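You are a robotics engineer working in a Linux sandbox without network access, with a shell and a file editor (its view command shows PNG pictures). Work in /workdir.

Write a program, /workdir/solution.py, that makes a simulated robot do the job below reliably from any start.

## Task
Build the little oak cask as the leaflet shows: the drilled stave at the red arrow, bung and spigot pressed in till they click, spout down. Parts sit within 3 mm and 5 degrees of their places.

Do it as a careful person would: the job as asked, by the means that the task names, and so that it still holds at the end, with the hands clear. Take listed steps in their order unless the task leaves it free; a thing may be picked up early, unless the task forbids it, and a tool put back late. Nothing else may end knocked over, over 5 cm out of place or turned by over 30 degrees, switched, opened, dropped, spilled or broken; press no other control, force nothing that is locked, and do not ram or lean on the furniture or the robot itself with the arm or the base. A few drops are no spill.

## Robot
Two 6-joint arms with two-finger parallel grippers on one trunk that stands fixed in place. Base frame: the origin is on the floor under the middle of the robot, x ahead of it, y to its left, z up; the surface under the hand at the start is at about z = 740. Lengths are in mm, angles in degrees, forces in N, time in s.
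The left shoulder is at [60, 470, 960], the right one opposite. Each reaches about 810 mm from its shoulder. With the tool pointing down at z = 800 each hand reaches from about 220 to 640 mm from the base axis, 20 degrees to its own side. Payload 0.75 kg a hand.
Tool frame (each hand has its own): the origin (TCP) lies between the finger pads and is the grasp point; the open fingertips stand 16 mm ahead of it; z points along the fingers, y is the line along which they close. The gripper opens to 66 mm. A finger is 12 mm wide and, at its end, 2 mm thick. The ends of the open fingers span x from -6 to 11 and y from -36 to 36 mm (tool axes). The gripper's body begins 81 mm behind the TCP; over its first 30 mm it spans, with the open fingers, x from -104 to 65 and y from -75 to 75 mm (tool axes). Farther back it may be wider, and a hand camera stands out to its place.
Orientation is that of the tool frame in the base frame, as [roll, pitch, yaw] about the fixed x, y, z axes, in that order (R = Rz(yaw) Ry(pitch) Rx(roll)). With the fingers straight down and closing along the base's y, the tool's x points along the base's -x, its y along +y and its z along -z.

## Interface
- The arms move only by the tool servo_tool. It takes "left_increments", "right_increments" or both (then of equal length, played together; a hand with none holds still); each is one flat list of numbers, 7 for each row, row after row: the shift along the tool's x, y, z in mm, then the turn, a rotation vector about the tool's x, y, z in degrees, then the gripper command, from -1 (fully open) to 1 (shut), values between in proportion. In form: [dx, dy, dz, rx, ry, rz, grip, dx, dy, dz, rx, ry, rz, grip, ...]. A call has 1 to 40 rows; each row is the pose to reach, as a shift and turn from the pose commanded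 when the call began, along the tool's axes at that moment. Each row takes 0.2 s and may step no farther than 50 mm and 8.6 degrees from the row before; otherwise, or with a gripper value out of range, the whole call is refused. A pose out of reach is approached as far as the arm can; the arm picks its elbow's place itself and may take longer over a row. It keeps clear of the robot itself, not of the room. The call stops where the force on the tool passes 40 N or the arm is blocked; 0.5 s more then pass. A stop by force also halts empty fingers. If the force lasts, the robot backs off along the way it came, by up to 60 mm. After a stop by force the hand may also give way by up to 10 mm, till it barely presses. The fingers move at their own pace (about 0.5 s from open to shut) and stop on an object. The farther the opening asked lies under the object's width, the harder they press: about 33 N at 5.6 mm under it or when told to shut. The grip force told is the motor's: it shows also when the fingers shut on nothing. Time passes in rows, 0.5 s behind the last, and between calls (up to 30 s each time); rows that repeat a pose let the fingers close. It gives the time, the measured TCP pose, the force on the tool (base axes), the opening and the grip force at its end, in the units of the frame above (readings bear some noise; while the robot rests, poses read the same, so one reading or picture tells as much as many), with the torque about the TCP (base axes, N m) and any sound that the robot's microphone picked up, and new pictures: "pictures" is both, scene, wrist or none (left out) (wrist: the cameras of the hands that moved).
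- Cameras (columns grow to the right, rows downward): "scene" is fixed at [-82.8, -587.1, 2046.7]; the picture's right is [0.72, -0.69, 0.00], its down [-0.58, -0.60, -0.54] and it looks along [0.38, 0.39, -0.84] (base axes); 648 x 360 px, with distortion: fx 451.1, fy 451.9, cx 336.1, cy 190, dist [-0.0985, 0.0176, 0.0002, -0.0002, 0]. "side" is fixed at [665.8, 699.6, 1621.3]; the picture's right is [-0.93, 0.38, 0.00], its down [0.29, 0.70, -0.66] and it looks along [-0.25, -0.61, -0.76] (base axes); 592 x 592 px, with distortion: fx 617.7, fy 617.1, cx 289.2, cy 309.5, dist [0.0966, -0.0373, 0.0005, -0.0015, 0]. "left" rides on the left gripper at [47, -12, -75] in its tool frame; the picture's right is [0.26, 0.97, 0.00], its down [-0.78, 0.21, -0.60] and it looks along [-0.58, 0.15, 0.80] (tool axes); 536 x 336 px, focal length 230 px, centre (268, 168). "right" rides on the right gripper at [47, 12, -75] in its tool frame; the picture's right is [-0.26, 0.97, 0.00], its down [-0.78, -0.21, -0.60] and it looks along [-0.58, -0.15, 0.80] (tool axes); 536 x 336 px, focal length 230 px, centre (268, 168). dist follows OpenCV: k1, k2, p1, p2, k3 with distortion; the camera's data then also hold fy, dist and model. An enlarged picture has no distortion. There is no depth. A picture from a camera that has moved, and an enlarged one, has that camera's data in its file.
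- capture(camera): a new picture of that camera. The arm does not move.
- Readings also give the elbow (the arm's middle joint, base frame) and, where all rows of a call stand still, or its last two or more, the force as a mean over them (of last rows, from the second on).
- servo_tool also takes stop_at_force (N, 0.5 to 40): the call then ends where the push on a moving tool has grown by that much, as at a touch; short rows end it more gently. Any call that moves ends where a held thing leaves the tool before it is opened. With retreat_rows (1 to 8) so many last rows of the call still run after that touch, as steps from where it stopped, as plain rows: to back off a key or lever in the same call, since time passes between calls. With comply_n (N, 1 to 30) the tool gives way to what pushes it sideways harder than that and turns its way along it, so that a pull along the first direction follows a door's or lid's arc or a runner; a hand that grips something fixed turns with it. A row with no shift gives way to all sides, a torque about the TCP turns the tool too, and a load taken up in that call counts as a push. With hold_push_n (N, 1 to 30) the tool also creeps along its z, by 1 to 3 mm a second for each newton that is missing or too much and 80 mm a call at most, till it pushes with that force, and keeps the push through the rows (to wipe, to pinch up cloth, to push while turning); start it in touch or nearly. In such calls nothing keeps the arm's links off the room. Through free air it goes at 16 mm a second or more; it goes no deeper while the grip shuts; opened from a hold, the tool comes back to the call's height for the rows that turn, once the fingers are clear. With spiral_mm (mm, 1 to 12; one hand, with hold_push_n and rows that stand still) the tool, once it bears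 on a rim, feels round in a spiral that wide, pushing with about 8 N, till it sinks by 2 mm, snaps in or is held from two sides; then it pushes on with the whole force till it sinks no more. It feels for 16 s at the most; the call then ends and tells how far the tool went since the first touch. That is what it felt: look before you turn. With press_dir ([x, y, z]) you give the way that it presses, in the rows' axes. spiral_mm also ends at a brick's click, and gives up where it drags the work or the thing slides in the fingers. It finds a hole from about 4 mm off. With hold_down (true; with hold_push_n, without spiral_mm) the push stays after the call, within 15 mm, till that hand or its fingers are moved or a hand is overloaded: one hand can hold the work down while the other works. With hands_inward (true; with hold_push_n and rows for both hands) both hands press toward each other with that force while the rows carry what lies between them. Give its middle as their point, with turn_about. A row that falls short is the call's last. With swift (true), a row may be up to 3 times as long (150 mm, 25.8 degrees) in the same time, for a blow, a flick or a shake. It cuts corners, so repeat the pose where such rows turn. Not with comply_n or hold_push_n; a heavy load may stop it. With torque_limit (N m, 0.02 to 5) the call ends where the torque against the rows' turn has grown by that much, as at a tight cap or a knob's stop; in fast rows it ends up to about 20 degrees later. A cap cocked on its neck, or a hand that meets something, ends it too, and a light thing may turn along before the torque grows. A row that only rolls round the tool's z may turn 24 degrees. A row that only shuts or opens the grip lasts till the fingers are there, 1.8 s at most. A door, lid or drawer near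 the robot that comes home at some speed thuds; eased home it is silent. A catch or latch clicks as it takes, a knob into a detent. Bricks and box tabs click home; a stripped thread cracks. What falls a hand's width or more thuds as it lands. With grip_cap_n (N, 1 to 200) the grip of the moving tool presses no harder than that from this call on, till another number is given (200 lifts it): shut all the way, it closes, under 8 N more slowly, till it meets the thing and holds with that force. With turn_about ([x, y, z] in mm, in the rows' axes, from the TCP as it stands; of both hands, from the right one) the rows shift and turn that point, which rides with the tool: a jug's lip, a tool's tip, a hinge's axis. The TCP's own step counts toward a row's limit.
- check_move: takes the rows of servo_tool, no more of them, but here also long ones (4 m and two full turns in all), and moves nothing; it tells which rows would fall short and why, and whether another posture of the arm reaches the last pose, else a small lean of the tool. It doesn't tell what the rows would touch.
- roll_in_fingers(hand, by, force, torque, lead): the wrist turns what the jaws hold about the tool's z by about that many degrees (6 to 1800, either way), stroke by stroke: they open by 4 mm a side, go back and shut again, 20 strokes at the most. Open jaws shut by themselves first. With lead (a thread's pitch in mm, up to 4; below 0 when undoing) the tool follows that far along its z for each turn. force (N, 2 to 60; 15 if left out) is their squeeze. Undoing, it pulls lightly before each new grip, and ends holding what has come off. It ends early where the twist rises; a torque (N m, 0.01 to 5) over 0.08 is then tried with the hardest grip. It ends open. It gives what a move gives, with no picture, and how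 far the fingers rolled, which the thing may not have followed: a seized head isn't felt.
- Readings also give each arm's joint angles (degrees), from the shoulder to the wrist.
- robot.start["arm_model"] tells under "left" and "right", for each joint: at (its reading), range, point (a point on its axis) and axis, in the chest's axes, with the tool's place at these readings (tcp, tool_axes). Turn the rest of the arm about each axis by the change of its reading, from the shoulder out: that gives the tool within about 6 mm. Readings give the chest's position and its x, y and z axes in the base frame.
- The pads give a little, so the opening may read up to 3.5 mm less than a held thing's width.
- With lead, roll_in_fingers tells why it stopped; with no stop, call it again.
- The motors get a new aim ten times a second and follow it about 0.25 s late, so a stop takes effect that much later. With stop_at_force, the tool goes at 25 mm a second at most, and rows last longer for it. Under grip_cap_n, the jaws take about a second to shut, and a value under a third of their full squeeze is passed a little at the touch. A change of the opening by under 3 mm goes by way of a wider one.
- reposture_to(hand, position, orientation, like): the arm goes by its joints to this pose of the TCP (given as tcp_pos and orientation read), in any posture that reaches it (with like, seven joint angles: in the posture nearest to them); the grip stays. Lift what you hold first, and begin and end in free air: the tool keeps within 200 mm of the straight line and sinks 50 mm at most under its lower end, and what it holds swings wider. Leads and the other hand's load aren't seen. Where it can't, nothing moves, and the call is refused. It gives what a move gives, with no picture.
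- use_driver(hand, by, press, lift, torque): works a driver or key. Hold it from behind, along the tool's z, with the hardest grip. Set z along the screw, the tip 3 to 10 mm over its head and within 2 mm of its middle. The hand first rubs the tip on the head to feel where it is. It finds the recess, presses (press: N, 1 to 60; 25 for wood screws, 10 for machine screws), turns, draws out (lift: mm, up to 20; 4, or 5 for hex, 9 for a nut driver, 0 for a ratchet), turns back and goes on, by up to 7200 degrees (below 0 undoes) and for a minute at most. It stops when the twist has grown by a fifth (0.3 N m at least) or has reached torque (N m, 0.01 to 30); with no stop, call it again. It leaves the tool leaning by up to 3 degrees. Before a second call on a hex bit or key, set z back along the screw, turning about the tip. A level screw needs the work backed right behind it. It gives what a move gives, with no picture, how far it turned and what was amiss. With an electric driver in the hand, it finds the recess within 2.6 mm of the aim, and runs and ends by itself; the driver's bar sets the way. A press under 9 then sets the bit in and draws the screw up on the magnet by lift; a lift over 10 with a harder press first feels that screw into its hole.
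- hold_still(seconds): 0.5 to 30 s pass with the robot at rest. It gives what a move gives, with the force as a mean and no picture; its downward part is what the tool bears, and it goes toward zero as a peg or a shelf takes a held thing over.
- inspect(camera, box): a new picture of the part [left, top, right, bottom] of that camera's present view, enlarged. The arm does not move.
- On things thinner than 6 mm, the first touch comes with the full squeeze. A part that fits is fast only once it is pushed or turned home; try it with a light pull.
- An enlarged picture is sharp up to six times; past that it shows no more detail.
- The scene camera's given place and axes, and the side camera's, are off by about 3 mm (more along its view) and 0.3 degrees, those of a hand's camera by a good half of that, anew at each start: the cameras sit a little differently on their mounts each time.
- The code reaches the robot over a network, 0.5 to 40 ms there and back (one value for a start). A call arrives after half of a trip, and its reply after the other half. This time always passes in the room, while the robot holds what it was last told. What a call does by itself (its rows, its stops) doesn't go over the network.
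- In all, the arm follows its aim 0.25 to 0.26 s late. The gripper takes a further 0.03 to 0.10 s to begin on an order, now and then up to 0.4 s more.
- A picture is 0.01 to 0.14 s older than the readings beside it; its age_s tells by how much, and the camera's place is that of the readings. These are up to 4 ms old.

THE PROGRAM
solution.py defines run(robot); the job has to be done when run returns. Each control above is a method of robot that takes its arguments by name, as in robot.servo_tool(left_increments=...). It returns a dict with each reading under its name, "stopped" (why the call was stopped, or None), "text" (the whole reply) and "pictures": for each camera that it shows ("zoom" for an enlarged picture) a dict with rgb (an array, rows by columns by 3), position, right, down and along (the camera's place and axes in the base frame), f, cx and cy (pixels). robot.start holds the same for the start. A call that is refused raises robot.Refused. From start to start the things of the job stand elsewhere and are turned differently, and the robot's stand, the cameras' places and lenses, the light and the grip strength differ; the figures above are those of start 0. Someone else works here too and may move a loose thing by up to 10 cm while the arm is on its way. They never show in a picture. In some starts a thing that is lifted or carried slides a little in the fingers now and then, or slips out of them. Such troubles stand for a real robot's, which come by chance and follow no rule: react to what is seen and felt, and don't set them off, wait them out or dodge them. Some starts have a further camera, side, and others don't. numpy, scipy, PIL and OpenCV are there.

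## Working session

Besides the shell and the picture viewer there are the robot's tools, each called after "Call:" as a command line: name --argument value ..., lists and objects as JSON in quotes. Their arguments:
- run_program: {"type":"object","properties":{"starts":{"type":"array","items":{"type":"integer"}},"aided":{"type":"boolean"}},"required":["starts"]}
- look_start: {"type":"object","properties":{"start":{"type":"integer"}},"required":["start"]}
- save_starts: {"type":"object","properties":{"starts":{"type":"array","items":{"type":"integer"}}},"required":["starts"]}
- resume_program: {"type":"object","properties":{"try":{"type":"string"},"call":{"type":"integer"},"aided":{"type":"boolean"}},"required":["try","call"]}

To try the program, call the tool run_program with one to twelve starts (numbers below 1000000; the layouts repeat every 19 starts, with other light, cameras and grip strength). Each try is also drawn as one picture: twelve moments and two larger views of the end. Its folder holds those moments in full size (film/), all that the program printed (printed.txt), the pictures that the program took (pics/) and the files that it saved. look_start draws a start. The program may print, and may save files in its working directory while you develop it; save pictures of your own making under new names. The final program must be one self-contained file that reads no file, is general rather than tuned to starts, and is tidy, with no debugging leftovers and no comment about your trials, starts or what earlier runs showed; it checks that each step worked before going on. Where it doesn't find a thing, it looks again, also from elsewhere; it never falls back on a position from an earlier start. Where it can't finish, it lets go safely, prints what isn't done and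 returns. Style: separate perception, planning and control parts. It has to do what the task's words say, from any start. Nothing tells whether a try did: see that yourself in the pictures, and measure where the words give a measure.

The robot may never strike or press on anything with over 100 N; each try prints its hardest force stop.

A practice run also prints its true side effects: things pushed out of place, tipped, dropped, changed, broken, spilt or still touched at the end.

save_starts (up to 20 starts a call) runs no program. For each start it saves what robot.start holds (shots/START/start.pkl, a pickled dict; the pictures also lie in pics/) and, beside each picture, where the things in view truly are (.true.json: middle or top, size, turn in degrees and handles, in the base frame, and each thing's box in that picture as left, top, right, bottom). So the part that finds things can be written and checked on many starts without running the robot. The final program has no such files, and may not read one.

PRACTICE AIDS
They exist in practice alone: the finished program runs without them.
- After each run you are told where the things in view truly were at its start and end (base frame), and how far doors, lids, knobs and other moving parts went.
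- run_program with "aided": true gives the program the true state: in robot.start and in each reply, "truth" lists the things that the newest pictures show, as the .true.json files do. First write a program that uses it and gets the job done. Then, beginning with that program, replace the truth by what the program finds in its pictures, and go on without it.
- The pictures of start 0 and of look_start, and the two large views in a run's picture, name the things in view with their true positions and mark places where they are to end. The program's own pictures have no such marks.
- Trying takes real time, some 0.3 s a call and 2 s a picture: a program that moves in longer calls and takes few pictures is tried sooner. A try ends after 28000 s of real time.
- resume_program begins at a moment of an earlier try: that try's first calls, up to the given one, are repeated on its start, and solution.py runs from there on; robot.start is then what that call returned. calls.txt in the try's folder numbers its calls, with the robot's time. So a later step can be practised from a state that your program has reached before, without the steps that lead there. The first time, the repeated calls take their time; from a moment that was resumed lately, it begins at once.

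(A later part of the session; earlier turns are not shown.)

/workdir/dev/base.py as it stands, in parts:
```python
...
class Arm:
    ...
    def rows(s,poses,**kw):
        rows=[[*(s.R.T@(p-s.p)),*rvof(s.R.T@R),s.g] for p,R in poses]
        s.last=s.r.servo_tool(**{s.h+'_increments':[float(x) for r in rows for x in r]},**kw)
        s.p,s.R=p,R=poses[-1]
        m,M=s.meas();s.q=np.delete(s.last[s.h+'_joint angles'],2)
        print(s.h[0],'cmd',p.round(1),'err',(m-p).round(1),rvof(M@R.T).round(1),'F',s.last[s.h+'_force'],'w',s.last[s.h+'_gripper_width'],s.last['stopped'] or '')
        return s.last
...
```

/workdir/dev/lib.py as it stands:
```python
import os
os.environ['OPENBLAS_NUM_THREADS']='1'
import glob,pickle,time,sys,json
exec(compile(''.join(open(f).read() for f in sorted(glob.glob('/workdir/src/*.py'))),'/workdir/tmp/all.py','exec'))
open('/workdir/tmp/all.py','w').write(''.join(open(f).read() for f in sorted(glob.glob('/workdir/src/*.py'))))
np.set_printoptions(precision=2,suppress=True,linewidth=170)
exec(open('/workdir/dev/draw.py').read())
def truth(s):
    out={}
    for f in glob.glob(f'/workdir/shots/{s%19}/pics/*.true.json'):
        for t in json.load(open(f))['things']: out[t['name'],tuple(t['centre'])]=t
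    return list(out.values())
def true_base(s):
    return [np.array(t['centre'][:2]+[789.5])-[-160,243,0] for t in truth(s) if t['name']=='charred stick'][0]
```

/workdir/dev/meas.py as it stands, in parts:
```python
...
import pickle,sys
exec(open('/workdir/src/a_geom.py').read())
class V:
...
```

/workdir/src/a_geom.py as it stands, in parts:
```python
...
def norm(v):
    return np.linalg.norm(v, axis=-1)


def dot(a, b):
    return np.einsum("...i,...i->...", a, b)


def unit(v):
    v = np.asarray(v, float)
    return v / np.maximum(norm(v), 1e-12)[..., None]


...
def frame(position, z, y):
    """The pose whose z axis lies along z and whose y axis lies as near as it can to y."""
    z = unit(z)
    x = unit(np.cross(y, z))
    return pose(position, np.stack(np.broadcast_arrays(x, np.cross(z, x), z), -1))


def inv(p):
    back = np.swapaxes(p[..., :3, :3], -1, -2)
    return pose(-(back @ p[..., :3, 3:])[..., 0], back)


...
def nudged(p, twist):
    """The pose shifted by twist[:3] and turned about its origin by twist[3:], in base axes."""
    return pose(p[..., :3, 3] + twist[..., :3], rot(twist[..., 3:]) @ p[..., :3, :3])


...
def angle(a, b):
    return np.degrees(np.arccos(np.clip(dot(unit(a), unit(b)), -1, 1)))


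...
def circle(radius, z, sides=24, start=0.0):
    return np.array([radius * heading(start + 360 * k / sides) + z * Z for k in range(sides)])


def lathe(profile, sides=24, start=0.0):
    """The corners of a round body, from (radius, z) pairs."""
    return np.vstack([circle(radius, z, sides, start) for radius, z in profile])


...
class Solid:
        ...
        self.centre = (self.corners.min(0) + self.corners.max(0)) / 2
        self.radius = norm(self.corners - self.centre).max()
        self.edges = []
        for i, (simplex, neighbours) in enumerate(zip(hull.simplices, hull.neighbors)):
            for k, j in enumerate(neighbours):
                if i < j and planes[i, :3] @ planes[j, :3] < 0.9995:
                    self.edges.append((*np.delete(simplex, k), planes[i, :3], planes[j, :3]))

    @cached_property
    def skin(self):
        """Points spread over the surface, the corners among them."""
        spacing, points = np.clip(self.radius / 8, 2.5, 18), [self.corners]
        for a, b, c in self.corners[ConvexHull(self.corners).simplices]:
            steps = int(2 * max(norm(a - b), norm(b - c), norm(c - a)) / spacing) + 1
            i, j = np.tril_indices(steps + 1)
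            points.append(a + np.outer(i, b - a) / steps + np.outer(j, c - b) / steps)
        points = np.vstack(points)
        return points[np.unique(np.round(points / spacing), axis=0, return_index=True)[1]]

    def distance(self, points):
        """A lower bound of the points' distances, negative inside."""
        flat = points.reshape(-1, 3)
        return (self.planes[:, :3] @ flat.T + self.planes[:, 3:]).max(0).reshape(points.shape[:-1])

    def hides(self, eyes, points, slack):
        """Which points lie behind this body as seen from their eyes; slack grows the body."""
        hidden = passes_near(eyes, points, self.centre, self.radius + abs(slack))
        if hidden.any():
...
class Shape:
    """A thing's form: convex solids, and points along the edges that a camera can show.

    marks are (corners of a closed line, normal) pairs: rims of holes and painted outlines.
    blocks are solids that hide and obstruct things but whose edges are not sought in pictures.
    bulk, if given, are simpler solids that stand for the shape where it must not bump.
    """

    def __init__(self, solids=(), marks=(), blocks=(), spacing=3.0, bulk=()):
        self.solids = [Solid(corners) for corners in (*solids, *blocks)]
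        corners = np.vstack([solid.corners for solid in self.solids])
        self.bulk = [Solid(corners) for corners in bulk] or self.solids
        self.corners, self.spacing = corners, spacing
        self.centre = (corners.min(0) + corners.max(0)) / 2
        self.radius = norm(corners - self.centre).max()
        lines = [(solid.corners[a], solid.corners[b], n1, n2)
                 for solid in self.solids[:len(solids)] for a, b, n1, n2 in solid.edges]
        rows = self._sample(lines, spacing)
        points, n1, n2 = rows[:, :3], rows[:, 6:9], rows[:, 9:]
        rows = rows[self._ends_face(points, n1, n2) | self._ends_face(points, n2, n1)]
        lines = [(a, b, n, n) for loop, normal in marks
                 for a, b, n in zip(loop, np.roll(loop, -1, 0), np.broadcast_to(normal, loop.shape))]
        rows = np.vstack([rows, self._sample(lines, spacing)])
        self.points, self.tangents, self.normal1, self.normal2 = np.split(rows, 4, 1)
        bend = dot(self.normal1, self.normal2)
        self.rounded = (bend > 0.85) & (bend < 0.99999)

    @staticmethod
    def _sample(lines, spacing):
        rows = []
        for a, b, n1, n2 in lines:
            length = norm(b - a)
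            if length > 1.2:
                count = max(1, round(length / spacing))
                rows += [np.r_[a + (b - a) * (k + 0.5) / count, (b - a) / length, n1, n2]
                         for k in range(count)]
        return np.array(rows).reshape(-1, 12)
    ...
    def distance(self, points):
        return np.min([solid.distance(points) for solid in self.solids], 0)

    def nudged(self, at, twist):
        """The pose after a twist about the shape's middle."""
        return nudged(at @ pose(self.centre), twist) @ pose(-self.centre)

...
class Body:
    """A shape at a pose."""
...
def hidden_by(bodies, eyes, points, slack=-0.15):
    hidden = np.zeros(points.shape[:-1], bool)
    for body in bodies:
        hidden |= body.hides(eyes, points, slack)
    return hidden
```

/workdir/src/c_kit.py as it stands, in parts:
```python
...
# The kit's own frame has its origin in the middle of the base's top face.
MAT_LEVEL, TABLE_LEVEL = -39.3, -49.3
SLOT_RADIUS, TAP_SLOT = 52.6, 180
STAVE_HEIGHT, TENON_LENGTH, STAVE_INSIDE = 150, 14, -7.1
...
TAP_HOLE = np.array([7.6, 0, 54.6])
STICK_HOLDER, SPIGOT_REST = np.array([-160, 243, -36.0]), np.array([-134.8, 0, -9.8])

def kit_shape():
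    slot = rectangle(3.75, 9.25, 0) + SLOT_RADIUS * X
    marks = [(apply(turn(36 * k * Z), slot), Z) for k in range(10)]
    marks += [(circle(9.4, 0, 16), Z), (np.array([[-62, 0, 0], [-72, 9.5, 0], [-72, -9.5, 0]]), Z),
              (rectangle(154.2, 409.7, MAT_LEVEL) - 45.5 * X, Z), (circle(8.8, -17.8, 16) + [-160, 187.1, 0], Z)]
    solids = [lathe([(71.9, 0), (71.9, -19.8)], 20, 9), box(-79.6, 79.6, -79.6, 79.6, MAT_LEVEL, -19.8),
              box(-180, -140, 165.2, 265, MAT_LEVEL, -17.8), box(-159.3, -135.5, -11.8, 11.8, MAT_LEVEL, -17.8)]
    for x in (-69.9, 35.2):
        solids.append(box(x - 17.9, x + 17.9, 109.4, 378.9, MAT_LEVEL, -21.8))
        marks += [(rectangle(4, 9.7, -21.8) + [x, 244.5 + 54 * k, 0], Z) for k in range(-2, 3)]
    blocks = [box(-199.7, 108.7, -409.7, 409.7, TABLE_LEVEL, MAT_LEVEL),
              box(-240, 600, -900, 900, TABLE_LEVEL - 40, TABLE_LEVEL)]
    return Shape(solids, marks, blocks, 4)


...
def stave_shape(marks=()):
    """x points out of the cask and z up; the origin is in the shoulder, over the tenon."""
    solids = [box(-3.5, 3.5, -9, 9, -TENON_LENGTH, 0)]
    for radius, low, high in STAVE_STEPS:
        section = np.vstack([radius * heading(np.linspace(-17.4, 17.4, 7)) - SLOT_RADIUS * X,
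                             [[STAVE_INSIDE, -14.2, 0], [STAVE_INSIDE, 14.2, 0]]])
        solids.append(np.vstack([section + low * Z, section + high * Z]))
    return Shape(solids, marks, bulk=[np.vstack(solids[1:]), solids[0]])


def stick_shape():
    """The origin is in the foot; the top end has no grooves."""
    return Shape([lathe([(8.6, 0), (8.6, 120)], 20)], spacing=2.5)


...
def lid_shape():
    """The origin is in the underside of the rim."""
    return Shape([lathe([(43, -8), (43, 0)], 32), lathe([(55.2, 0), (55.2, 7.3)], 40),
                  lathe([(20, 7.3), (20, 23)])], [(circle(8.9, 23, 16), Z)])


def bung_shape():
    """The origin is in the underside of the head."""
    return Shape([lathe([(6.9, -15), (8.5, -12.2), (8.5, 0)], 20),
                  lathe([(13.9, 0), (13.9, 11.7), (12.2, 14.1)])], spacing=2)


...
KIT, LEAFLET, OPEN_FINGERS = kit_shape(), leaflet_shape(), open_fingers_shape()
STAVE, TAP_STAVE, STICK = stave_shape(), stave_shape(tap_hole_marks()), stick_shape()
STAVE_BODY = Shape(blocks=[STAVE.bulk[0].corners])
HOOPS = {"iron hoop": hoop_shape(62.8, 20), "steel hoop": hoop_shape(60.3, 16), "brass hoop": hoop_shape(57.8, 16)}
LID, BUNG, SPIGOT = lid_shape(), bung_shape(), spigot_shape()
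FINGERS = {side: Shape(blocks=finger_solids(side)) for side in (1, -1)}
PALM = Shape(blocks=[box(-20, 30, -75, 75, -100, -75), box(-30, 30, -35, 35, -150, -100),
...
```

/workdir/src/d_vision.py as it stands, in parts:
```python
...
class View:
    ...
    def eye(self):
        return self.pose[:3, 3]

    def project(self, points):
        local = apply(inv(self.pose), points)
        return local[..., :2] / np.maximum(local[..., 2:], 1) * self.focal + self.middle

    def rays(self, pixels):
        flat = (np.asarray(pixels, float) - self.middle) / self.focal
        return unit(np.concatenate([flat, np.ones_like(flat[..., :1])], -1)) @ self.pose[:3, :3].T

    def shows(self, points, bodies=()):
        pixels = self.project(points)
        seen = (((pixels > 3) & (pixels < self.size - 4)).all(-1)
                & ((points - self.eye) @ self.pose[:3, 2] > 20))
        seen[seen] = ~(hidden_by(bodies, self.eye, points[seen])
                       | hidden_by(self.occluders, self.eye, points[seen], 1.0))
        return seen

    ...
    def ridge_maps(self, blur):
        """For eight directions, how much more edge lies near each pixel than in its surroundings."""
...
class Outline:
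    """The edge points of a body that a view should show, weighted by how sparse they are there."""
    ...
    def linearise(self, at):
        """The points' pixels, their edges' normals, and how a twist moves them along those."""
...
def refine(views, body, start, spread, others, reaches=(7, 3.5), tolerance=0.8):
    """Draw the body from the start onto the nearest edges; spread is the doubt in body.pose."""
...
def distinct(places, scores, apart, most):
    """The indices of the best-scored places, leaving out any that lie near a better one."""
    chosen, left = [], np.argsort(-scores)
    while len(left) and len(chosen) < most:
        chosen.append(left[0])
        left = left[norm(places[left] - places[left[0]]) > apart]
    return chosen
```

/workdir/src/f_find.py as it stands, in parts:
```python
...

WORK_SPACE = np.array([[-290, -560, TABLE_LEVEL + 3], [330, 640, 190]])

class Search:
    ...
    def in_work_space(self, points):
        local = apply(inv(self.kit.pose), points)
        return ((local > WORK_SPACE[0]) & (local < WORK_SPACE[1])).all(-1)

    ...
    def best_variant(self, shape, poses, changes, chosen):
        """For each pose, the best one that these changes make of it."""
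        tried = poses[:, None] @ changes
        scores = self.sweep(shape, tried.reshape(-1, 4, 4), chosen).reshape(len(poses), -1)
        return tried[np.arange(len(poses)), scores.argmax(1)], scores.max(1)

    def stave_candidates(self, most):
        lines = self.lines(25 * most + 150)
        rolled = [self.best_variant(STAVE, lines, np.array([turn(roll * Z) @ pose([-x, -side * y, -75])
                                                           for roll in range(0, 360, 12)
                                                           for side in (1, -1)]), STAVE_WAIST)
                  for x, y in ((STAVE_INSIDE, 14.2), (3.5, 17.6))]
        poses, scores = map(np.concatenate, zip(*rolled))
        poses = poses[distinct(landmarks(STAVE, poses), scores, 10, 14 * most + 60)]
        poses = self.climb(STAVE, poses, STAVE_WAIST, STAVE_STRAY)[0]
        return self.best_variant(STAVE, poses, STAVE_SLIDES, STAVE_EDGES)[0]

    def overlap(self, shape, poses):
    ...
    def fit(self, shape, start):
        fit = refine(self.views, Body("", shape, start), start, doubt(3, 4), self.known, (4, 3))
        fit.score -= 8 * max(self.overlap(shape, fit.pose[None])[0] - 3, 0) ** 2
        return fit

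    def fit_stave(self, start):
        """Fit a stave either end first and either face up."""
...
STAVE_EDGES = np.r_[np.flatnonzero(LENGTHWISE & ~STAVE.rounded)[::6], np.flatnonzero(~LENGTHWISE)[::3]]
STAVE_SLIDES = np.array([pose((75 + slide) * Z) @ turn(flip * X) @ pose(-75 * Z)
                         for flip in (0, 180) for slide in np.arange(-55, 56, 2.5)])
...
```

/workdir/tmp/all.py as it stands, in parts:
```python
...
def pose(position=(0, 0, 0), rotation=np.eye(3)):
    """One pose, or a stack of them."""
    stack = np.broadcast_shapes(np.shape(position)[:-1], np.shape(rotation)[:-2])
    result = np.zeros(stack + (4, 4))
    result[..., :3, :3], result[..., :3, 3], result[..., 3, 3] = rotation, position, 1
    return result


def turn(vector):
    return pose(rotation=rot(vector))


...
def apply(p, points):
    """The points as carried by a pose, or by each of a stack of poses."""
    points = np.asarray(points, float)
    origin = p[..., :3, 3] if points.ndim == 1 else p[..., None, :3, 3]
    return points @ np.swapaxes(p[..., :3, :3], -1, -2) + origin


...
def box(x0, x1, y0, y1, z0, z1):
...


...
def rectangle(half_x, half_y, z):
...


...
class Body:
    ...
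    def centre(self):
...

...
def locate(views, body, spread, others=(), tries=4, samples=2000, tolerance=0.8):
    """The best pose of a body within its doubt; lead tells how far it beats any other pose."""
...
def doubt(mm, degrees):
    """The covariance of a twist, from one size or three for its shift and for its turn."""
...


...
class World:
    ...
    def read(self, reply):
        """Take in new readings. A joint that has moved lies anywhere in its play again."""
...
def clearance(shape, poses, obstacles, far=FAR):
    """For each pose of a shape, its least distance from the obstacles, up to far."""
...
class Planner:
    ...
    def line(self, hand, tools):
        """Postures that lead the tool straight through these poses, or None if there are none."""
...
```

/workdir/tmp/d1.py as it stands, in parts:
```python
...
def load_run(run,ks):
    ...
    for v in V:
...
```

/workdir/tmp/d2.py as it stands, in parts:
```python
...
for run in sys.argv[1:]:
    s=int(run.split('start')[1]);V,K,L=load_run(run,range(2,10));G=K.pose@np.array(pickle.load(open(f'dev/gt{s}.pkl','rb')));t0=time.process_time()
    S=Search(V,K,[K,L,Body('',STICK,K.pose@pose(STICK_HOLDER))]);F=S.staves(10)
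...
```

```bash
cd /workdir && python3 - <<'E'
s=open('/workdir/src/c_kit.py').read()
s=s.replace('''    for x in (-69.9, 35.2):
        solids.append(box(x - 17.9, x + 17.9, 109.4, 378.9, MAT_LEVEL, -21.8))
        marks += [(rectangle(4, 9.7, -21.8) + [x, 244.5 + 54 * k, 0], Z) for k in range(-2, 3)]
''','''    solids += [box(x - 17.9, x + 17.9, 109.4, 378.9, MAT_LEVEL, -21.8) for x in set(RACK_SLOTS[:, 0])]
    marks += [(rectangle(4, 9.7, 0) + slot, Z) for slot in RACK_SLOTS]
    marks += [(np.array([[TABLE_EDGE, y, TABLE_LEVEL] for y in (-440, 440)]), np.array([Z, -Z]))]
''').replace("box(-240, 600, -900, 900,","box(TABLE_EDGE, 600, -900, 900,").replace("MAT_LEVEL, TABLE_LEVEL = -39.3, -49.3","MAT_LEVEL, TABLE_LEVEL, TABLE_EDGE = -39.3, -49.3, -239.7")
s=s.replace("STICK_HOLDER, SPIGOT","RACK_SLOTS = np.array([[x, 244.5 + 54 * k, -21.8] for x in (-69.9, 35.2) for k in range(-2, 3)])\nSTICK_HOLDER, SPIGOT")
open('/workdir/src/c_kit.py','w').write(s)
s=open('/workdir/src/f_find.py').read()
s=s.replace("WORK_SPACE = np.array([[-290,","WORK_SPACE = np.array([[TABLE_EDGE - 4,")
s=s.replace('''        return self.best_variant(STAVE, poses, STAVE_SLIDES, STAVE_EDGES)[0]
''','''        poses = self.best_variant(STAVE, poses, STAVE_SLIDES, STAVE_EDGES)[0]
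        leans = np.array([turn(lean * Y + twist * X) @ turn(way * Z)
                          for way in (0, 180) for lean in range(-7, 8) for twist in (-2, 0, 2)])
        racked = self.best_variant(STAVE, self.kit.pose @ pose(RACK_SLOTS), leans, STAVE_EDGES)[0]
        return np.concatenate([poses[self.in_work_space(apply(poses, STAVE.centre))], racked])
''')
s=s.replace("        return fit\n\n    def fit_stave","        fit.score *= self.in_work_space(apply(fit.pose, shape.centre))\n        return fit\n\n    def fit_stave")
open('/workdir/src/f_find.py','w').write(s)
s=open('/workdir/tmp/d2.py').read()
s=s.replace("range(2,10))","[*range(2,10),14])")
open('/workdir/tmp/d2.py','w').write(s)
E
(python3 tmp/d2.py runs/011_start{0,1,2,4,6,7} > tmp/o1 & python3 tmp/d2.py runs/011_start{9,14,15,16} runs/010_start{3,13} > tmp/o2; wait); cat tmp/o1 tmp/o2
```

```text
0 13 130/0.56 222/0.73 202/0.65 170/0.54 161/0.62 144/0.59 116/0.56 132/0.56 130/0.60 49/0.40 missing set()
1 20 117/0.54 115/0.48 138/0.55 123/0.54 99/0.53 93/0.49 49/0.37!6@14,144 70/0.49 missing {9, 5, 6}
2 14 166/0.57 100/0.51 95/0.45 171/0.59 91/0.45 75/0.41 148/0.59 104/0.52 95/0.52 missing {1}
4 13 180/0.56 137/0.51 162/0.58 99/0.54 68/0.41!7@2,35 104/0.52 155/0.60 127/0.54 94/0.49 74/0.45 missing {7}
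6 13 130/0.57 126/0.52 100/0.52 70/0.41 60/0.38 88/0.47 114/0.52 110/0.57 73/0.52 48/0.46!4@6,40 missing {4}
7 9 232/0.64 162/0.57 120/0.57 132/0.55 159/0.57 95/0.48 79/0.44 101/0.57 80/0.51 169/0.68 missing set()
9 15 133/0.53 162/0.57 136/0.59 151/0.53 99/0.51 104/0.48 113/0.54 70/0.48 91/0.55 missing {1}
14 17 166/0.54 147/0.54 118/0.52 142/0.50 66/0.42 105/0.53 110/0.55 162/0.70 133/0.50 missing {5}
15 15 107/0.50 147/0.60 109/0.47 94/0.46 84/0.42 118/0.49 84/0.51 113/0.56 87/0.51 missing {2}
16 15 177/0.62 144/0.52 100/0.49 63/0.42 91/0.47 112/0.50 100/0.53 99/0.53 80/0.52 missing {1}
3 9 201/0.61 156/0.55 173/0.55 180/0.55 134/0.50 93/0.56 115/0.55 166/0.66 136/0.58 91/0.58 missing set()
13 17 148/0.53 155/0.55 86/0.47 84/0.45 104/0.46 114/0.54 99/0.56 96/0.51 missing {1, 6}
```

```bash
cd /workdir && cat > src/f_find.py <<'E'


# ======================================================================================
# Perception: finding parts whose place is not known, from several views.
# ======================================================================================

WORK_SPACE = np.array([[TABLE_EDGE - 4, -560, TABLE_LEVEL + 3], [330, 640, 220]])
STRAIGHT_EDGE = Shape(marks=[(np.array([-40 * Z, 40 * Z]), np.array([X, -X]))],
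                      blocks=[box(-1, 1, -1, 1, -40, 40)], spacing=7)
LENGTHWISE = (np.abs(STAVE.tangents[:, 2]) > 0.9) & ~STAVE.rounded
STAVE_WAIST = np.flatnonzero(LENGTHWISE & (np.abs(STAVE.points[:, 2] - 75) < 55))[::7]
STAVE_EDGES = np.r_[np.flatnonzero(LENGTHWISE)[::6], np.flatnonzero(np.abs(STAVE.tangents[:, 2]) < 0.9)[::3]]
STAVE_FLIPS = pose([-0.5, 0, 75]) @ turn(180 * np.array([0 * X, X, Y, Z])) @ pose([0.5, 0, -75])
STAVE_STRAY = np.array([1.3, 1.3, 1, 1.3, 1.3, 6])


def slides(reach):
    return pose(np.outer(np.arange(-reach, reach + 1, 2.5), Z))


def landmarks(shape, poses):
    """Numbers that lie close together for like poses."""
    return apply(poses, shape.centre + shape.radius * np.array([0.2 * X, 0.6 * Z, -0.6 * Z])).reshape(-1, 9)


def line_coordinates(middles, directions):
    """Numbers that lie close together for pieces of the same line."""
    squares = directions[:, :, None] * directions[:, None, :]
    return np.c_[middles - 0.85 * directions * dot(middles - middles.mean(0), directions)[:, None],
                 45 * squares.reshape(-1, 9)]


def shade_score(views, body, others):
    """How well the light and the dark patches of a body are borne out."""
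    points, normals, shades = np.split(body.shape.patches, [3, 6], 1)
    points, normals, score = apply(body.pose, points), normals @ body.pose[:3, :3].T, 0.0
    for view in views:
        seen = (dot(unit(view.eye - points), normals) > 0.25) & view.shows(points, others)
        score += view.lightness(view.project(points[seen])) @ shades[seen, 0]
    return score


class Search:
    """Views of the kit, with the edges wiped out that the robot and the known things explain."""

    def __init__(self, views, kit, known):
        self.views, self.kit, self.known = views, kit, []
        self.maps = [self._uncovered_ridges(view) for view in views]
        for body in known:
            self.explain(body)

    @staticmethod
    def _uncovered_ridges(view):
        pixels = np.stack(np.meshgrid(*[np.arange(2, size, 4) for size in view.size]), -1)
        covered = hidden_by(view.occluders, view.eye, view.eye + 2000 * view.rays(pixels), 1.5)
        clear = cv2.resize((~covered).astype(np.uint8), tuple(view.size), interpolation=cv2.INTER_NEAREST)
        return np.clip(view.ridge_maps(1.3) * (200 * clear), -127, 127).astype(np.int8)

    def explain(self, body):
        for view, maps in zip(self.views, self.maps):
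            outline = Outline(view, body, self.known)
            pixels, normals, _ = outline.linearise(body.pose)
            reach = 0.7 * body.shape.spacing * view.focal / norm(apply(body.pose, outline.points) - view.eye)
            along = normals[:, ::-1] * [-1, 1] * reach[:, None]
            strokes = np.round(np.stack([pixels - along, pixels + along], 1)).astype(np.int32)
            for k, ridges in enumerate(maps):
                near = strokes[(outline.directions - k + 1) % 8 <= 2]
                cv2.polylines(ridges.view(np.uint8), list(near), False, 0, 4)
        self.known.append(body)

    def blurred(self):
        """The same search, more forgiving of poses that are a little off."""
        other = copy.copy(self)
        other.maps = [np.array([cv2.GaussianBlur(2 * ridges.astype(np.int16), (0, 0), 2.2) for ridges in maps])
                      for maps in self.maps]
        return other

    def sweep(self, shape, poses, chosen):
        """How much unexplained edge the chosen points of a shape meet at each pose."""
        if len(poses) > 1500:
            return np.concatenate([self.sweep(shape, part, chosen)
                                   for part in np.array_split(poses, len(poses) // 1500 + 1)])
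        points, tangents, normal1, normal2 = (rows[chosen].astype(np.float32) for rows in (
            shape.points, shape.tangents, shape.normal1, shape.normal2))
        scores = np.zeros(len(poses), np.float32)
        for view, maps in zip(self.views, self.maps):
            local = (inv(view.pose) @ poses).astype(np.float32)
            eyes = inv(local)[:, :3, 3].astype(np.float32)
            front1, front2 = (eyes @ normal.T > dot(normal, points) for normal in (normal1, normal2))
            facing = (front1 | front2) & ~(shape.rounded[chosen] & front1 & front2)
            x, y, z = (local[:, k, :3] @ points.T + local[:, k, 3:] for k in range(3))
            dx, dy, dz = (local[:, k, :3] @ tangents.T for k in range(3))
            z = np.maximum(z, 10)
            x, y = x / z, y / z
            length, direction = cv2.cartToPolar(y * dz - dy, dx - x * dz)
            u, v = (np.clip(a * view.focal + (middle + 0.5), 0, size - 1).astype(np.int32)
                    for a, middle, size in zip((x, y), view.middle.tolist(), view.size.tolist()))
            layer = (direction * (8 / np.pi) + 0.5).astype(np.int32) % 8
            met = maps.ravel().take((layer * maps.shape[1] + v) * maps.shape[2] + u)
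            scores += dot(met * facing, np.minimum(length * view.focal / z, 1))
        return scores / 200

    def best_variant(self, shape, poses, changes, chosen):
        """For each pose, the best one that these changes make of it, and its score."""
        tried = poses[:, None] @ changes
        scores = self.sweep(shape, tried.reshape(-1, 4, 4), chosen).reshape(len(poses), -1)
        return tried[np.arange(len(poses)), scores.argmax(1)], scores.max(1)

    def climb(self, shape, poses, chosen, stray, samples=40):
        """Move each pose to a better one nearby."""
        random = np.random.default_rng(0)
        for scale in (1, 0.65, 0.4):
            twists = np.vstack([np.zeros(6), scale * stray * random.normal(size=(samples, 6))])
            poses, scores = self.best_variant(shape, poses, shape.nudged(np.eye(4), twists), chosen)
        return poses, scores

    def in_work_space(self, points):
        local = apply(inv(self.kit.pose), points)
        return ((local > WORK_SPACE[0]) & (local < WORK_SPACE[1])).all(-1)

    def overlap(self, shape, poses):
        """How deep the shape lies in the known things at each pose."""
        return np.maximum(-clearance(CORES.get(shape, shape), poses, self.known, 0.0), 0)

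    def fit(self, shape, start):
        fit = refine(self.views, Body("", shape, start), start, doubt(3, 4), self.known, (4, 3))
        fit.score += shade_score(self.views, Body("", shape, fit.pose), self.known)
        fit.score -= 8 * max(self.overlap(shape, fit.pose[None])[0] - 3, 0) ** 2
        fit.score *= self.in_work_space(apply(fit.pose, shape.centre))
        return fit

    def _segments(self, view, maps):
        """The rays through the ends of a view's unexplained straight edges."""
        grey = cv2.convertScaleAbs(np.log(view.rgb[..., 1:].mean(-1) + 25), alpha=105, beta=-338)
        found = cv2.createLineSegmentDetector().detect(grey)[0]
        ends = np.zeros((0, 2, 2)) if found is None else found.reshape(-1, 2, 2)
        along = ends[:, 1] - ends[:, 0]
        directions = np.round(np.arctan2(along[:, 0], -along[:, 1]) / np.pi * 8).astype(int) % 8
        spots = ends[:, None, 0] + along[:, None] * np.linspace(0.1, 0.9, 9)[:, None]
        u, v = np.clip(spots + 0.5, 0, view.size - 1).astype(int).T
        worth = maps[directions, v, u].mean(0) * (norm(along) - 10)
        return view.rays(ends[[k for k in np.argsort(-worth)[:110] if worth[k] > 0 and norm(along[k]) > 10]])

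    def lines(self, most):
        """Straight edges in space, no longer than a stave, as poses with z along them."""
        segments = [(view.eye, self._segments(view, maps)) for view, maps in zip(self.views, self.maps)]
        middles, directions = [self.kit.centre], [Z]
        for (eye_a, rays_a), (eye_b, rays_b) in itertools.combinations(segments, 2):
            plane_a, plane_b = (unit(np.cross(rays[:, 0], rays[:, 1])) for rays in (rays_a, rays_b))
            a, b = np.nonzero(np.abs(plane_a @ plane_b.T) < 0.98)
            depth_a = (plane_b[b] @ (eye_b - eye_a))[:, None] / dot(rays_a[a], plane_b[b, None])
            depth_b = (plane_a[a] @ (eye_a - eye_b))[:, None] / dot(rays_b[b], plane_a[a, None])
            ends = np.concatenate([eye_a + rays_a[a] * depth_a[..., None],
                                   eye_b + rays_b[b] * depth_b[..., None]], 1)
            along = unit(ends[:, 1] - ends[:, 0])
            places = dot(ends - ends[:, :1], along[:, None])
            shared = np.minimum(places[:, 2:].max(1), places[:, 1]) - np.maximum(places[:, 2:].min(1), 0)
            good = ((shared > 18) & (np.ptp(places, axis=1) < 175) & (depth_a > 0).all(1)
                    & (depth_b > 0).all(1) & self.in_work_space(ends.mean(1)))
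            middles.append((ends[:, 0] + along * (places.min(1) + places.max(1))[:, None] / 2)[good])
            directions.append(along[good])
        middles, directions = np.vstack(middles), np.vstack(directions)
        poses = frame(middles, directions, [0.48, 0.6, 0.64])
        scores = self.sweep(STRAIGHT_EDGE, poses, slice(None))
        return poses[distinct(line_coordinates(middles, directions), scores, 5, most)]

    def stave_candidates(self, most):
        """Staves laid along the straight edges, and staves that stand in the racks."""
        lines = self.lines(25 * most + 150)
        rolls = turn(np.outer(np.arange(0, 360, 12), Z))
        rolled = [self.best_variant(STAVE, lines, np.vstack([rolls @ pose([-x, y, -75]),
                                                            rolls @ pose([-x, -y, -75])]), STAVE_WAIST)
                  for x, y in ((STAVE_INSIDE, 14.2), (3.5, 17.6))]
        poses, scores = map(np.concatenate, zip(*rolled))
        poses = poses[distinct(landmarks(STAVE, poses), scores, 10, 14 * most + 60)]
        poses = self.climb(STAVE, poses, STAVE_WAIST, STAVE_STRAY)[0]
        poses = self.best_variant(STAVE, poses, np.vstack([slides(55), slides(55) @ STAVE_FLIPS[1]]), STAVE_EDGES)[0]
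        leans = np.array([turn([sideways, lean, 0]) @ turn(way * Z)
                          for way in (0, 180) for lean in range(-7, 8) for sideways in (-2, 0, 2)])
        racked = self.best_variant(STAVE, self.kit.pose @ pose(RACK_SLOTS), leans, STAVE_EDGES)[0]
        return np.vstack([poses[self.in_work_space(apply(poses, STAVE.centre))], racked])

    def fit_stave(self, start):
        """Fit a stave either end first and either face up."""
        poses = start @ STAVE_FLIPS
        for _ in range(2):
            poses = self.climb(STAVE, poses, STAVE_EDGES, STAVE_STRAY, 60)[0]
            poses, scores = self.best_variant(STAVE, poses, slides(20), STAVE_EDGES)
        fits = [self.fit(STAVE, at) for at in poses[scores >= scores.max() - 0.25 * abs(scores.max())]]
        return max(fits, key=lambda fit: fit.score)

    def staves(self, wanted):
        """Up to so many staves, the clearest first; each that is found helps to find the next."""
        found = []
        for least in (65, 48, 48):
            pool, misses, before = self.stave_candidates(wanted - len(found)), 0, len(found)
            while len(found) < wanted and misses < 6:
                pool = pool[self.overlap(STAVE, pool) < 7]
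                if not len(pool):
                    break
                best = pool[self.sweep(STAVE, pool, STAVE_EDGES).argmax()]
                pool = pool[norm(landmarks(STAVE, pool) - landmarks(STAVE, best)) > 20]
                fit = self.fit_stave(best)
                if fit.score > least:
                    found.append(fit)
                    self.explain(Body("stave", STAVE, fit.pose))
                else:
                    misses += 1
            if len(found) == wanted or (len(found) == before and least < 50):
                break
        return found

    def floor_heights(self, spots):
        """The height of the kit's topmost surface at each of these spots, in its own frame."""
        heights = np.full(len(spots), TABLE_LEVEL)
        for solid in KIT.solids:
            top = solid.corners[:, 2].max()
            heights[(solid.distance(np.c_[spots, np.full(len(spots), top - 1)]) < 0) & (heights < top)] = top
        return heights

    def resting(self, shape, attitudes, zone, most=6):
        """Likely poses of a part that rests within a zone of the kit, turned in one of these ways."""
        spots = np.stack(np.meshgrid(*[np.arange(low, high, 4.0) for low, high in zone.T]), -1).reshape(-1, 2)
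        spots = np.c_[spots, self.floor_heights(spots)]
        attitudes = attitudes @ pose(-shape.centre)
        attitudes = pose(np.outer(-apply(attitudes, shape.corners)[..., 2].min(1), Z)) @ attitudes
        points = np.flatnonzero(~shape.rounded | (shape.radius > 30))
        coarse, few = self.blurred(), points[::len(points) // 50 + 1]
        poses, scores = map(np.concatenate, zip(*[
            coarse.best_variant(shape, self.kit.pose @ pose(part), attitudes, few)
            for part in np.array_split(spots, len(spots) * len(attitudes) // 20000 + 1)]))
        poses = poses[distinct(apply(poses, shape.centre), scores, 8, 8 * most)]
        stray = np.r_[2, 2, 3, np.full(3, np.clip(300 / shape.radius, 4, 12))]
        poses = coarse.climb(shape, poses, few, stray)[0]
        poses, scores = self.climb(shape, poses, np.arange(0, len(shape.points), len(shape.points) // 150 + 1), stray / 2)
        return poses[distinct(apply(poses, shape.centre), scores, shape.radius / 2, most)]
E
python3 - <<'E'
s=open('/workdir/src/a_geom.py').read()
s=s.replace('''    bulk, if given,''','''    patches are (points, normal, shade): where the surface is light (above 0) or dark (below 0).
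    bulk, if given,''').replace("spacing=3.0, bulk=()):","spacing=3.0, bulk=(), patches=()):")
s=s.replace("        self.corners, self.spacing = corners, spacing\n","""        self.corners, self.spacing = corners, spacing
        self.patches = np.array([np.r_[point, n, shade] for points, normal, shade in patches
                                 for point, n in zip(*np.broadcast_arrays(points, normal))]).reshape(-1, 7)
""")
open('/workdir/src/a_geom.py','w').write(s)
s=open('/workdir/src/d_vision.py').read()
s=s.replace('''    @staticmethod
    def _edge_strength''','''    @cached_property
    def middle_shade(self):
        """The green level that lies halfway between charred and bare oak."""
        return 0.45 * np.percentile(self.rgb[::4, ::4, 1], 92) + 1

    def lightness(self, pixels):
        """From -1 for dark to 1 for light."""
        u, v = np.round(pixels).astype(int).T
        return np.clip(2.5 * np.log((self.rgb[v, u, 1] + 1.0) / self.middle_shade), -1, 1)

    @staticmethod
    def _edge_strength''')
open('/workdir/src/d_vision.py','w').write(s)
s=open('/workdir/src/c_kit.py').read()
s=s.replace('''    return Shape(solids, marks, bulk=[np.vstack(solids[1:]), solids[0]])''','''    middle = np.array([[0, y, z] for y in (-7, 7) for z in (10, 35, 80, 110, 140)])
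    return Shape(solids, marks, bulk=[np.vstack(solids[1:]), solids[0]],
                 patches=[(middle + STAVE_INSIDE * X, -X, -0.5), (middle + 5 * X, X, 0.3)])''')
s=s.replace('''    return Shape([lathe([(8.6, 0), (8.6, 120)], 20)], spacing=2.5)''','''    return Shape([lathe([(8.6, 0), (8.6, 120)], 20)], spacing=2.5,
                 patches=[(circle(8.6, z, 6), circle(1, 0, 6), -0.4) for z in range(25, 120, 20)])''')
s=s.replace('''lathe([(20, 7.3), (20, 23)])], [(circle(8.9, 23, 16), Z)])''','''lathe([(20, 7.3), (20, 23)])], [(circle(8.9, 23, 16), Z)], patches=[(circle(42, 7.3, 12), Z, 0.4)])''')
s=s.replace('''(12.2, 14.1)])], spacing=2)''','''(12.2, 14.1)])], spacing=2,
                 patches=[(circle(6, 14.1, 4), Z, -0.3), (circle(13.9, 6, 8), circle(1, 0, 8), -0.3),
                          (circle(8.5, -9, 8), circle(1, 0, 8), 0.3)])''')
s=s.replace("STAVE_BODY = Shape(blocks=[STAVE.bulk[0].corners])\n","")
s=s.replace("FINGERS = {side","""# What is left of a part without the end that goes into a hole.
CORES = {STAVE: Shape(blocks=[STAVE.bulk[0].corners]), STICK: Shape(blocks=[lathe([(8.6, 21), (8.6, 120)])]),
         BUNG: Shape(blocks=[BUNG.solids[1].corners])}
FINGERS = {side""")
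open('/workdir/src/c_kit.py','w').write(s)
E
cat > tmp/d7.py <<'E'
exec(open('tmp/d1.py').read().split("if __name__")[0])
for run in sys.argv[1:]:
    s=int(run.split('start')[1]);V,K,L=load_run(run,[1,*range(10,14)]);base=true_base(s);T={t['name']:t for t in truth(s)};t0=time.process_time()
    S=Search(V,K,[K,L]);sh={**HOOPS,'cask lid':LID};out=[]
    zone=np.array([[-230,-480],[170,-60]])
    def err(n,f):return norm(apply(inv(K.pose)@f.pose,sh[n].centre)-np.array(T[n]['centre'])+base) if n in T else -1
    for n in sh:
        F=sorted([S.fit(sh[n],p) for p in S.resting(sh[n],np.eye(4)[None],zone,4)],key=lambda f:-f.score)
        out.append(n[:5]+' '+' '.join(f'{f.score:.0f}@{err(n,f):.0f}' for f in F[:3]))
    t1=time.process_time()
    V,K,L=load_run(run,[*range(2,10),14]);G=K.pose@np.array(pickle.load(open(f'dev/gt{s}.pkl','rb')))
    S=Search(V,K,[K,L,Body('',STICK,K.pose@pose(STICK_HOLDER))]+[Body('',STAVE,g) for g in G]);sh['cork bung']=BUNG
    att=np.array([np.eye(4)]+[turn(a*Z)@turn(68*X) for a in range(0,360,30)])
    F=sorted([S.fit(BUNG,p) for p in S.resting(BUNG,att,np.array([[-240,80],[-60,300]]),6)],key=lambda f:-f.score)
    out.append('bung '+' '.join(f'{f.score:.0f}@{err("cork bung",f):.0f}' for f in F[:3])+f" tilt {angle(F[0].pose[:3,2],Z):.0f}/{T.get('cork bung',{}).get('tilt')} stick {refine(V,Body('',STICK,K.pose@pose(STICK_HOLDER)),K.pose@pose(STICK_HOLDER),doubt(2,2),[K]).score:.0f}")
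    print(s,round(t1-t0),round(time.process_time()-t1),' | '.join(out),flush=True)
E
(python3 tmp/d7.py runs/011_start{0,1,2,4,6,7} > tmp/o1 & python3 tmp/d7.py runs/011_start{9,14,15,16} runs/010_start{3,13} > tmp/o2; wait); cat tmp/o1 tmp/o2
(python3 tmp/d2.py runs/011_start{0,1,2,4,6,7} > tmp/o1 & python3 tmp/d2.py runs/011_start{9,14,15,16} runs/010_start{3,13} > tmp/o2; wait); cat tmp/o1 tmp/o2
```

```text
0 5 5 iron  6@16 -7@350 -45@41 | steel 34@2 -4@369 -5@233 | brass 21@233 -15@18 -16@211 | cask  -3@269 -36@281 -43@197 | bung 36@2 -4@16 -4@8 tilt 3/0 stick 81
1 4 5 iron  64@7 25@293 2@189 | steel 120@295 107@1 64@202 | brass 111@2 92@199 57@179 | cask  113@2 40@239 -31@183 | bung 25@1 1@9 -6@27 tilt 7/0 stick 73
2 5 5 iron  127@2 38@296 34@266 | steel 79@3 -22@152 -63@157 | brass 68@2 54@237 46@276 | cask  130@2 12@241 -8@142 | bung 37@2 4@14 -1@14 tilt 2/0 stick 58
4 4 5 iron  62@5 38@275 -25@199 | steel 96@2 51@208 33@272 | brass 102@209 88@4 46@269 | cask  69@2 66@181 13@311 | bung 38@1 -11@11 -20@16 tilt 67/66 stick 37
6 4 6 iron  84@3 22@245 8@330 | steel 111@332 70@2 36@148 | brass 88@207 60@172 59@2 | cask  107@1 45@147 -16@206 | bung 15@1 0@10 -4@107 tilt 8/0 stick 80
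7 4 5 iron  90@1 29@265 10@333 | steel 95@330 72@1 61@255 | brass 115@2 71@256 43@284 | cask  94@1 -24@284 -81@204 | bung 40@2 5@13 -0@6 tilt 2/0 stick 73
9 5 5 iron  67@2 -13@188 -270@214 | steel 136@283 70@3 35@222 | brass 95@211 94@1 58@298 | cask  91@1 27@182 23@196 | bung -3@15 -5@63 -392@6 tilt 41/0 stick 48
14 4 5 iron  62@1 16@370 4@235 | steel 80@366 78@1 18@236 | brass 70@233 65@1 64@223 | cask  77@0 7@235 5@252 | bung 37@0 -3@11 -10@11 tilt 69/65 stick 66
15 4 5 iron  77@4 40@245 1@157 | steel 87@246 65@1 17@151 | brass 69@202 60@256 57@1 | cask  70@6 -23@147 -30@150 | bung -24@8 -374@8 -445@30 tilt 53/0 stick 70
16 4 5 iron  136@1 51@242 -72@163 | steel 105@2 101@241 28@233 | brass 146@2 108@227 74@237 | cask  111@1 60@149 25@303 | bung 6@12 -2@14 -5@2 tilt 81/90 stick 83
3 4 5 iron  151@2 30@274 -8@172 | steel 130@274 89@1 32@214 | brass 103@208 96@3 84@206 | cask  91@1 32@287 19@199 | bung -6@34 -9@78 -12@55 tilt 68/0 stick 68
13 5 5 iron  152@1 42@284 4@157 | steel 104@1 103@283 52@228 | brass 121@231 85@0 45@296 | cask  97@1 45@225 36@297 | bung 24@2 -7@16 -12@145 tilt 3/0 stick 54
0 11 151/0.56 209/0.65 243/0.73 175/0.58 168/0.58 188/0.55 128/0.56 148/0.56 141/0.59 65/0.40 missing set()
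1 28 134/0.54 140/0.48 142/0.55 142/0.54 101/0.52 160/0.59 59/0.45 118/0.52 80/0.49 missing {9}
2 18 184/0.57 193/0.59 120/0.45 100/0.41 112/0.45 116/0.52 163/0.59 122/0.52 131/0.52 missing {1}
4 19 212/0.56 159/0.51 171/0.58 85/0.41!7@2,35 174/0.60 118/0.52 132/0.54 110/0.54 110/0.49 90/0.45 missing {7}
6 18 145/0.57 111/0.52 146/0.52 88/0.41 130/0.52 106/0.46!3@4,7 123/0.56 88/0.39 79/0.52 missing {3, 4}
7 11 261/0.64 176/0.57 137/0.56 139/0.55 169/0.57 94/0.44 120/0.57 97/0.51 133/0.58 187/0.68 missing set()
9 20 154/0.53 180/0.57 156/0.59 168/0.53 102/0.51 128/0.48 83/0.48 116/0.53 89/0.55 missing {1}
14 21 187/0.54 162/0.54 129/0.50 149/0.50 75/0.42 108/0.53 120/0.55 189/0.70 136/0.50 missing {5}
15 22 127/0.51 176/0.60 132/0.47 115/0.46 106/0.42 130/0.49 106/0.51 124/0.56 92/0.51 missing {2}
16 22 210/0.62 116/0.47 152/0.52 82/0.42 107/0.47 131/0.50 119/0.53 117/0.53 80/0.52 missing {1}
3 12 211/0.61 172/0.55 189/0.55 202/0.54 135/0.51 188/0.66 140/0.58 101/0.56 132/0.59 100/0.56 missing set()
13 20 157/0.53 165/0.55 109/0.47 65/0.38!2@13,144 110/0.46 118/0.54 115/0.55 123/0.52 missing {1, 2, 6}
```

```bash
cd /workdir && cat > tmp/d8.py <<'E'
exec(open('tmp/d1.py').read().split("if __name__")[0])
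for run in sys.argv[1:]:
    s=int(run.split('start')[1]);V,K,L=load_run(run,[1,*range(10,14)]);base=true_base(s);T={t['name']:t for t in truth(s)}
    out=[]
    for n,sh in HOOPS.items():
        b=Body('',sh,K.pose@pose(np.array(T[n]['centre'])-base-sh.centre));f=locate(V,b,doubt(2,[4,4,.1]),[K]);b.pose=f.pose
        R=sh.corners[:,0].max();C=[]
        for v in V:
            P=apply(b.pose,np.vstack([circle(R,sh.centre[2],36),circle(R-2.1,sh.centre[2],36)]));N=np.vstack([circle(1,0,36),-circle(1,0,36)])@b.pose[:3,:3].T
            ok=(dot(unit(v.eye-P),N)>.3)&v.shows(P,[K]);u,w=np.round(v.project(P[ok])).astype(int).T
            c=v.rgb[w,u]+8.;C.append(np.c_[np.log(c[:,1]/v.middle_shade),np.log(c[:,0]/c[:,2])])
        C=np.vstack(C);out.append(f'{n[:5]} {np.median(C,0)}')
    print(s,*out)
E
python3 tmp/d8.py runs/011_start{0,1,2,4,6,7,9,14,15,16} runs/010_start{3,13}
```

```text
0 iron  [-1.36  0.32] steel [-0.25  0.24] brass [-0.75  1.34]
1 iron  [-1.68  0.35] steel [-0.4  0.1] brass [-0.51  1.45]
2 iron  [-1.64  0.41] steel [-0.45  0.1 ] brass [-1.06  1.23]
4 iron  [-1.54  0.59] steel [-0.52  0.23] brass [-0.3   1.66]
6 iron  [-1.54  0.16] steel [-0.41  0.12] brass [-0.65  1.26]
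7 iron  [-1.76  0.66] steel [-0.36  0.27] brass [-0.33  1.71]
9 iron  [-1.75  0.34] steel [-0.47  0.12] brass [-0.3   1.53]
14 iron  [-1.75  0.39] steel [-0.4   0.27] brass [-0.98  1.4 ]
15 iron  [-1.65  0.  ] steel [-0.43 -0.04] brass [-0.17  0.86]
16 iron  [-1.91  0.09] steel [-0.53  0.1 ] brass [-0.45  1.76]
3 iron  [-1.79  0.24] steel [-0.15  0.28] brass [-0.28  1.71]
13 iron  [-1.99  0.12] steel [-0.68  0.22] brass [-0.54  1.45]
```

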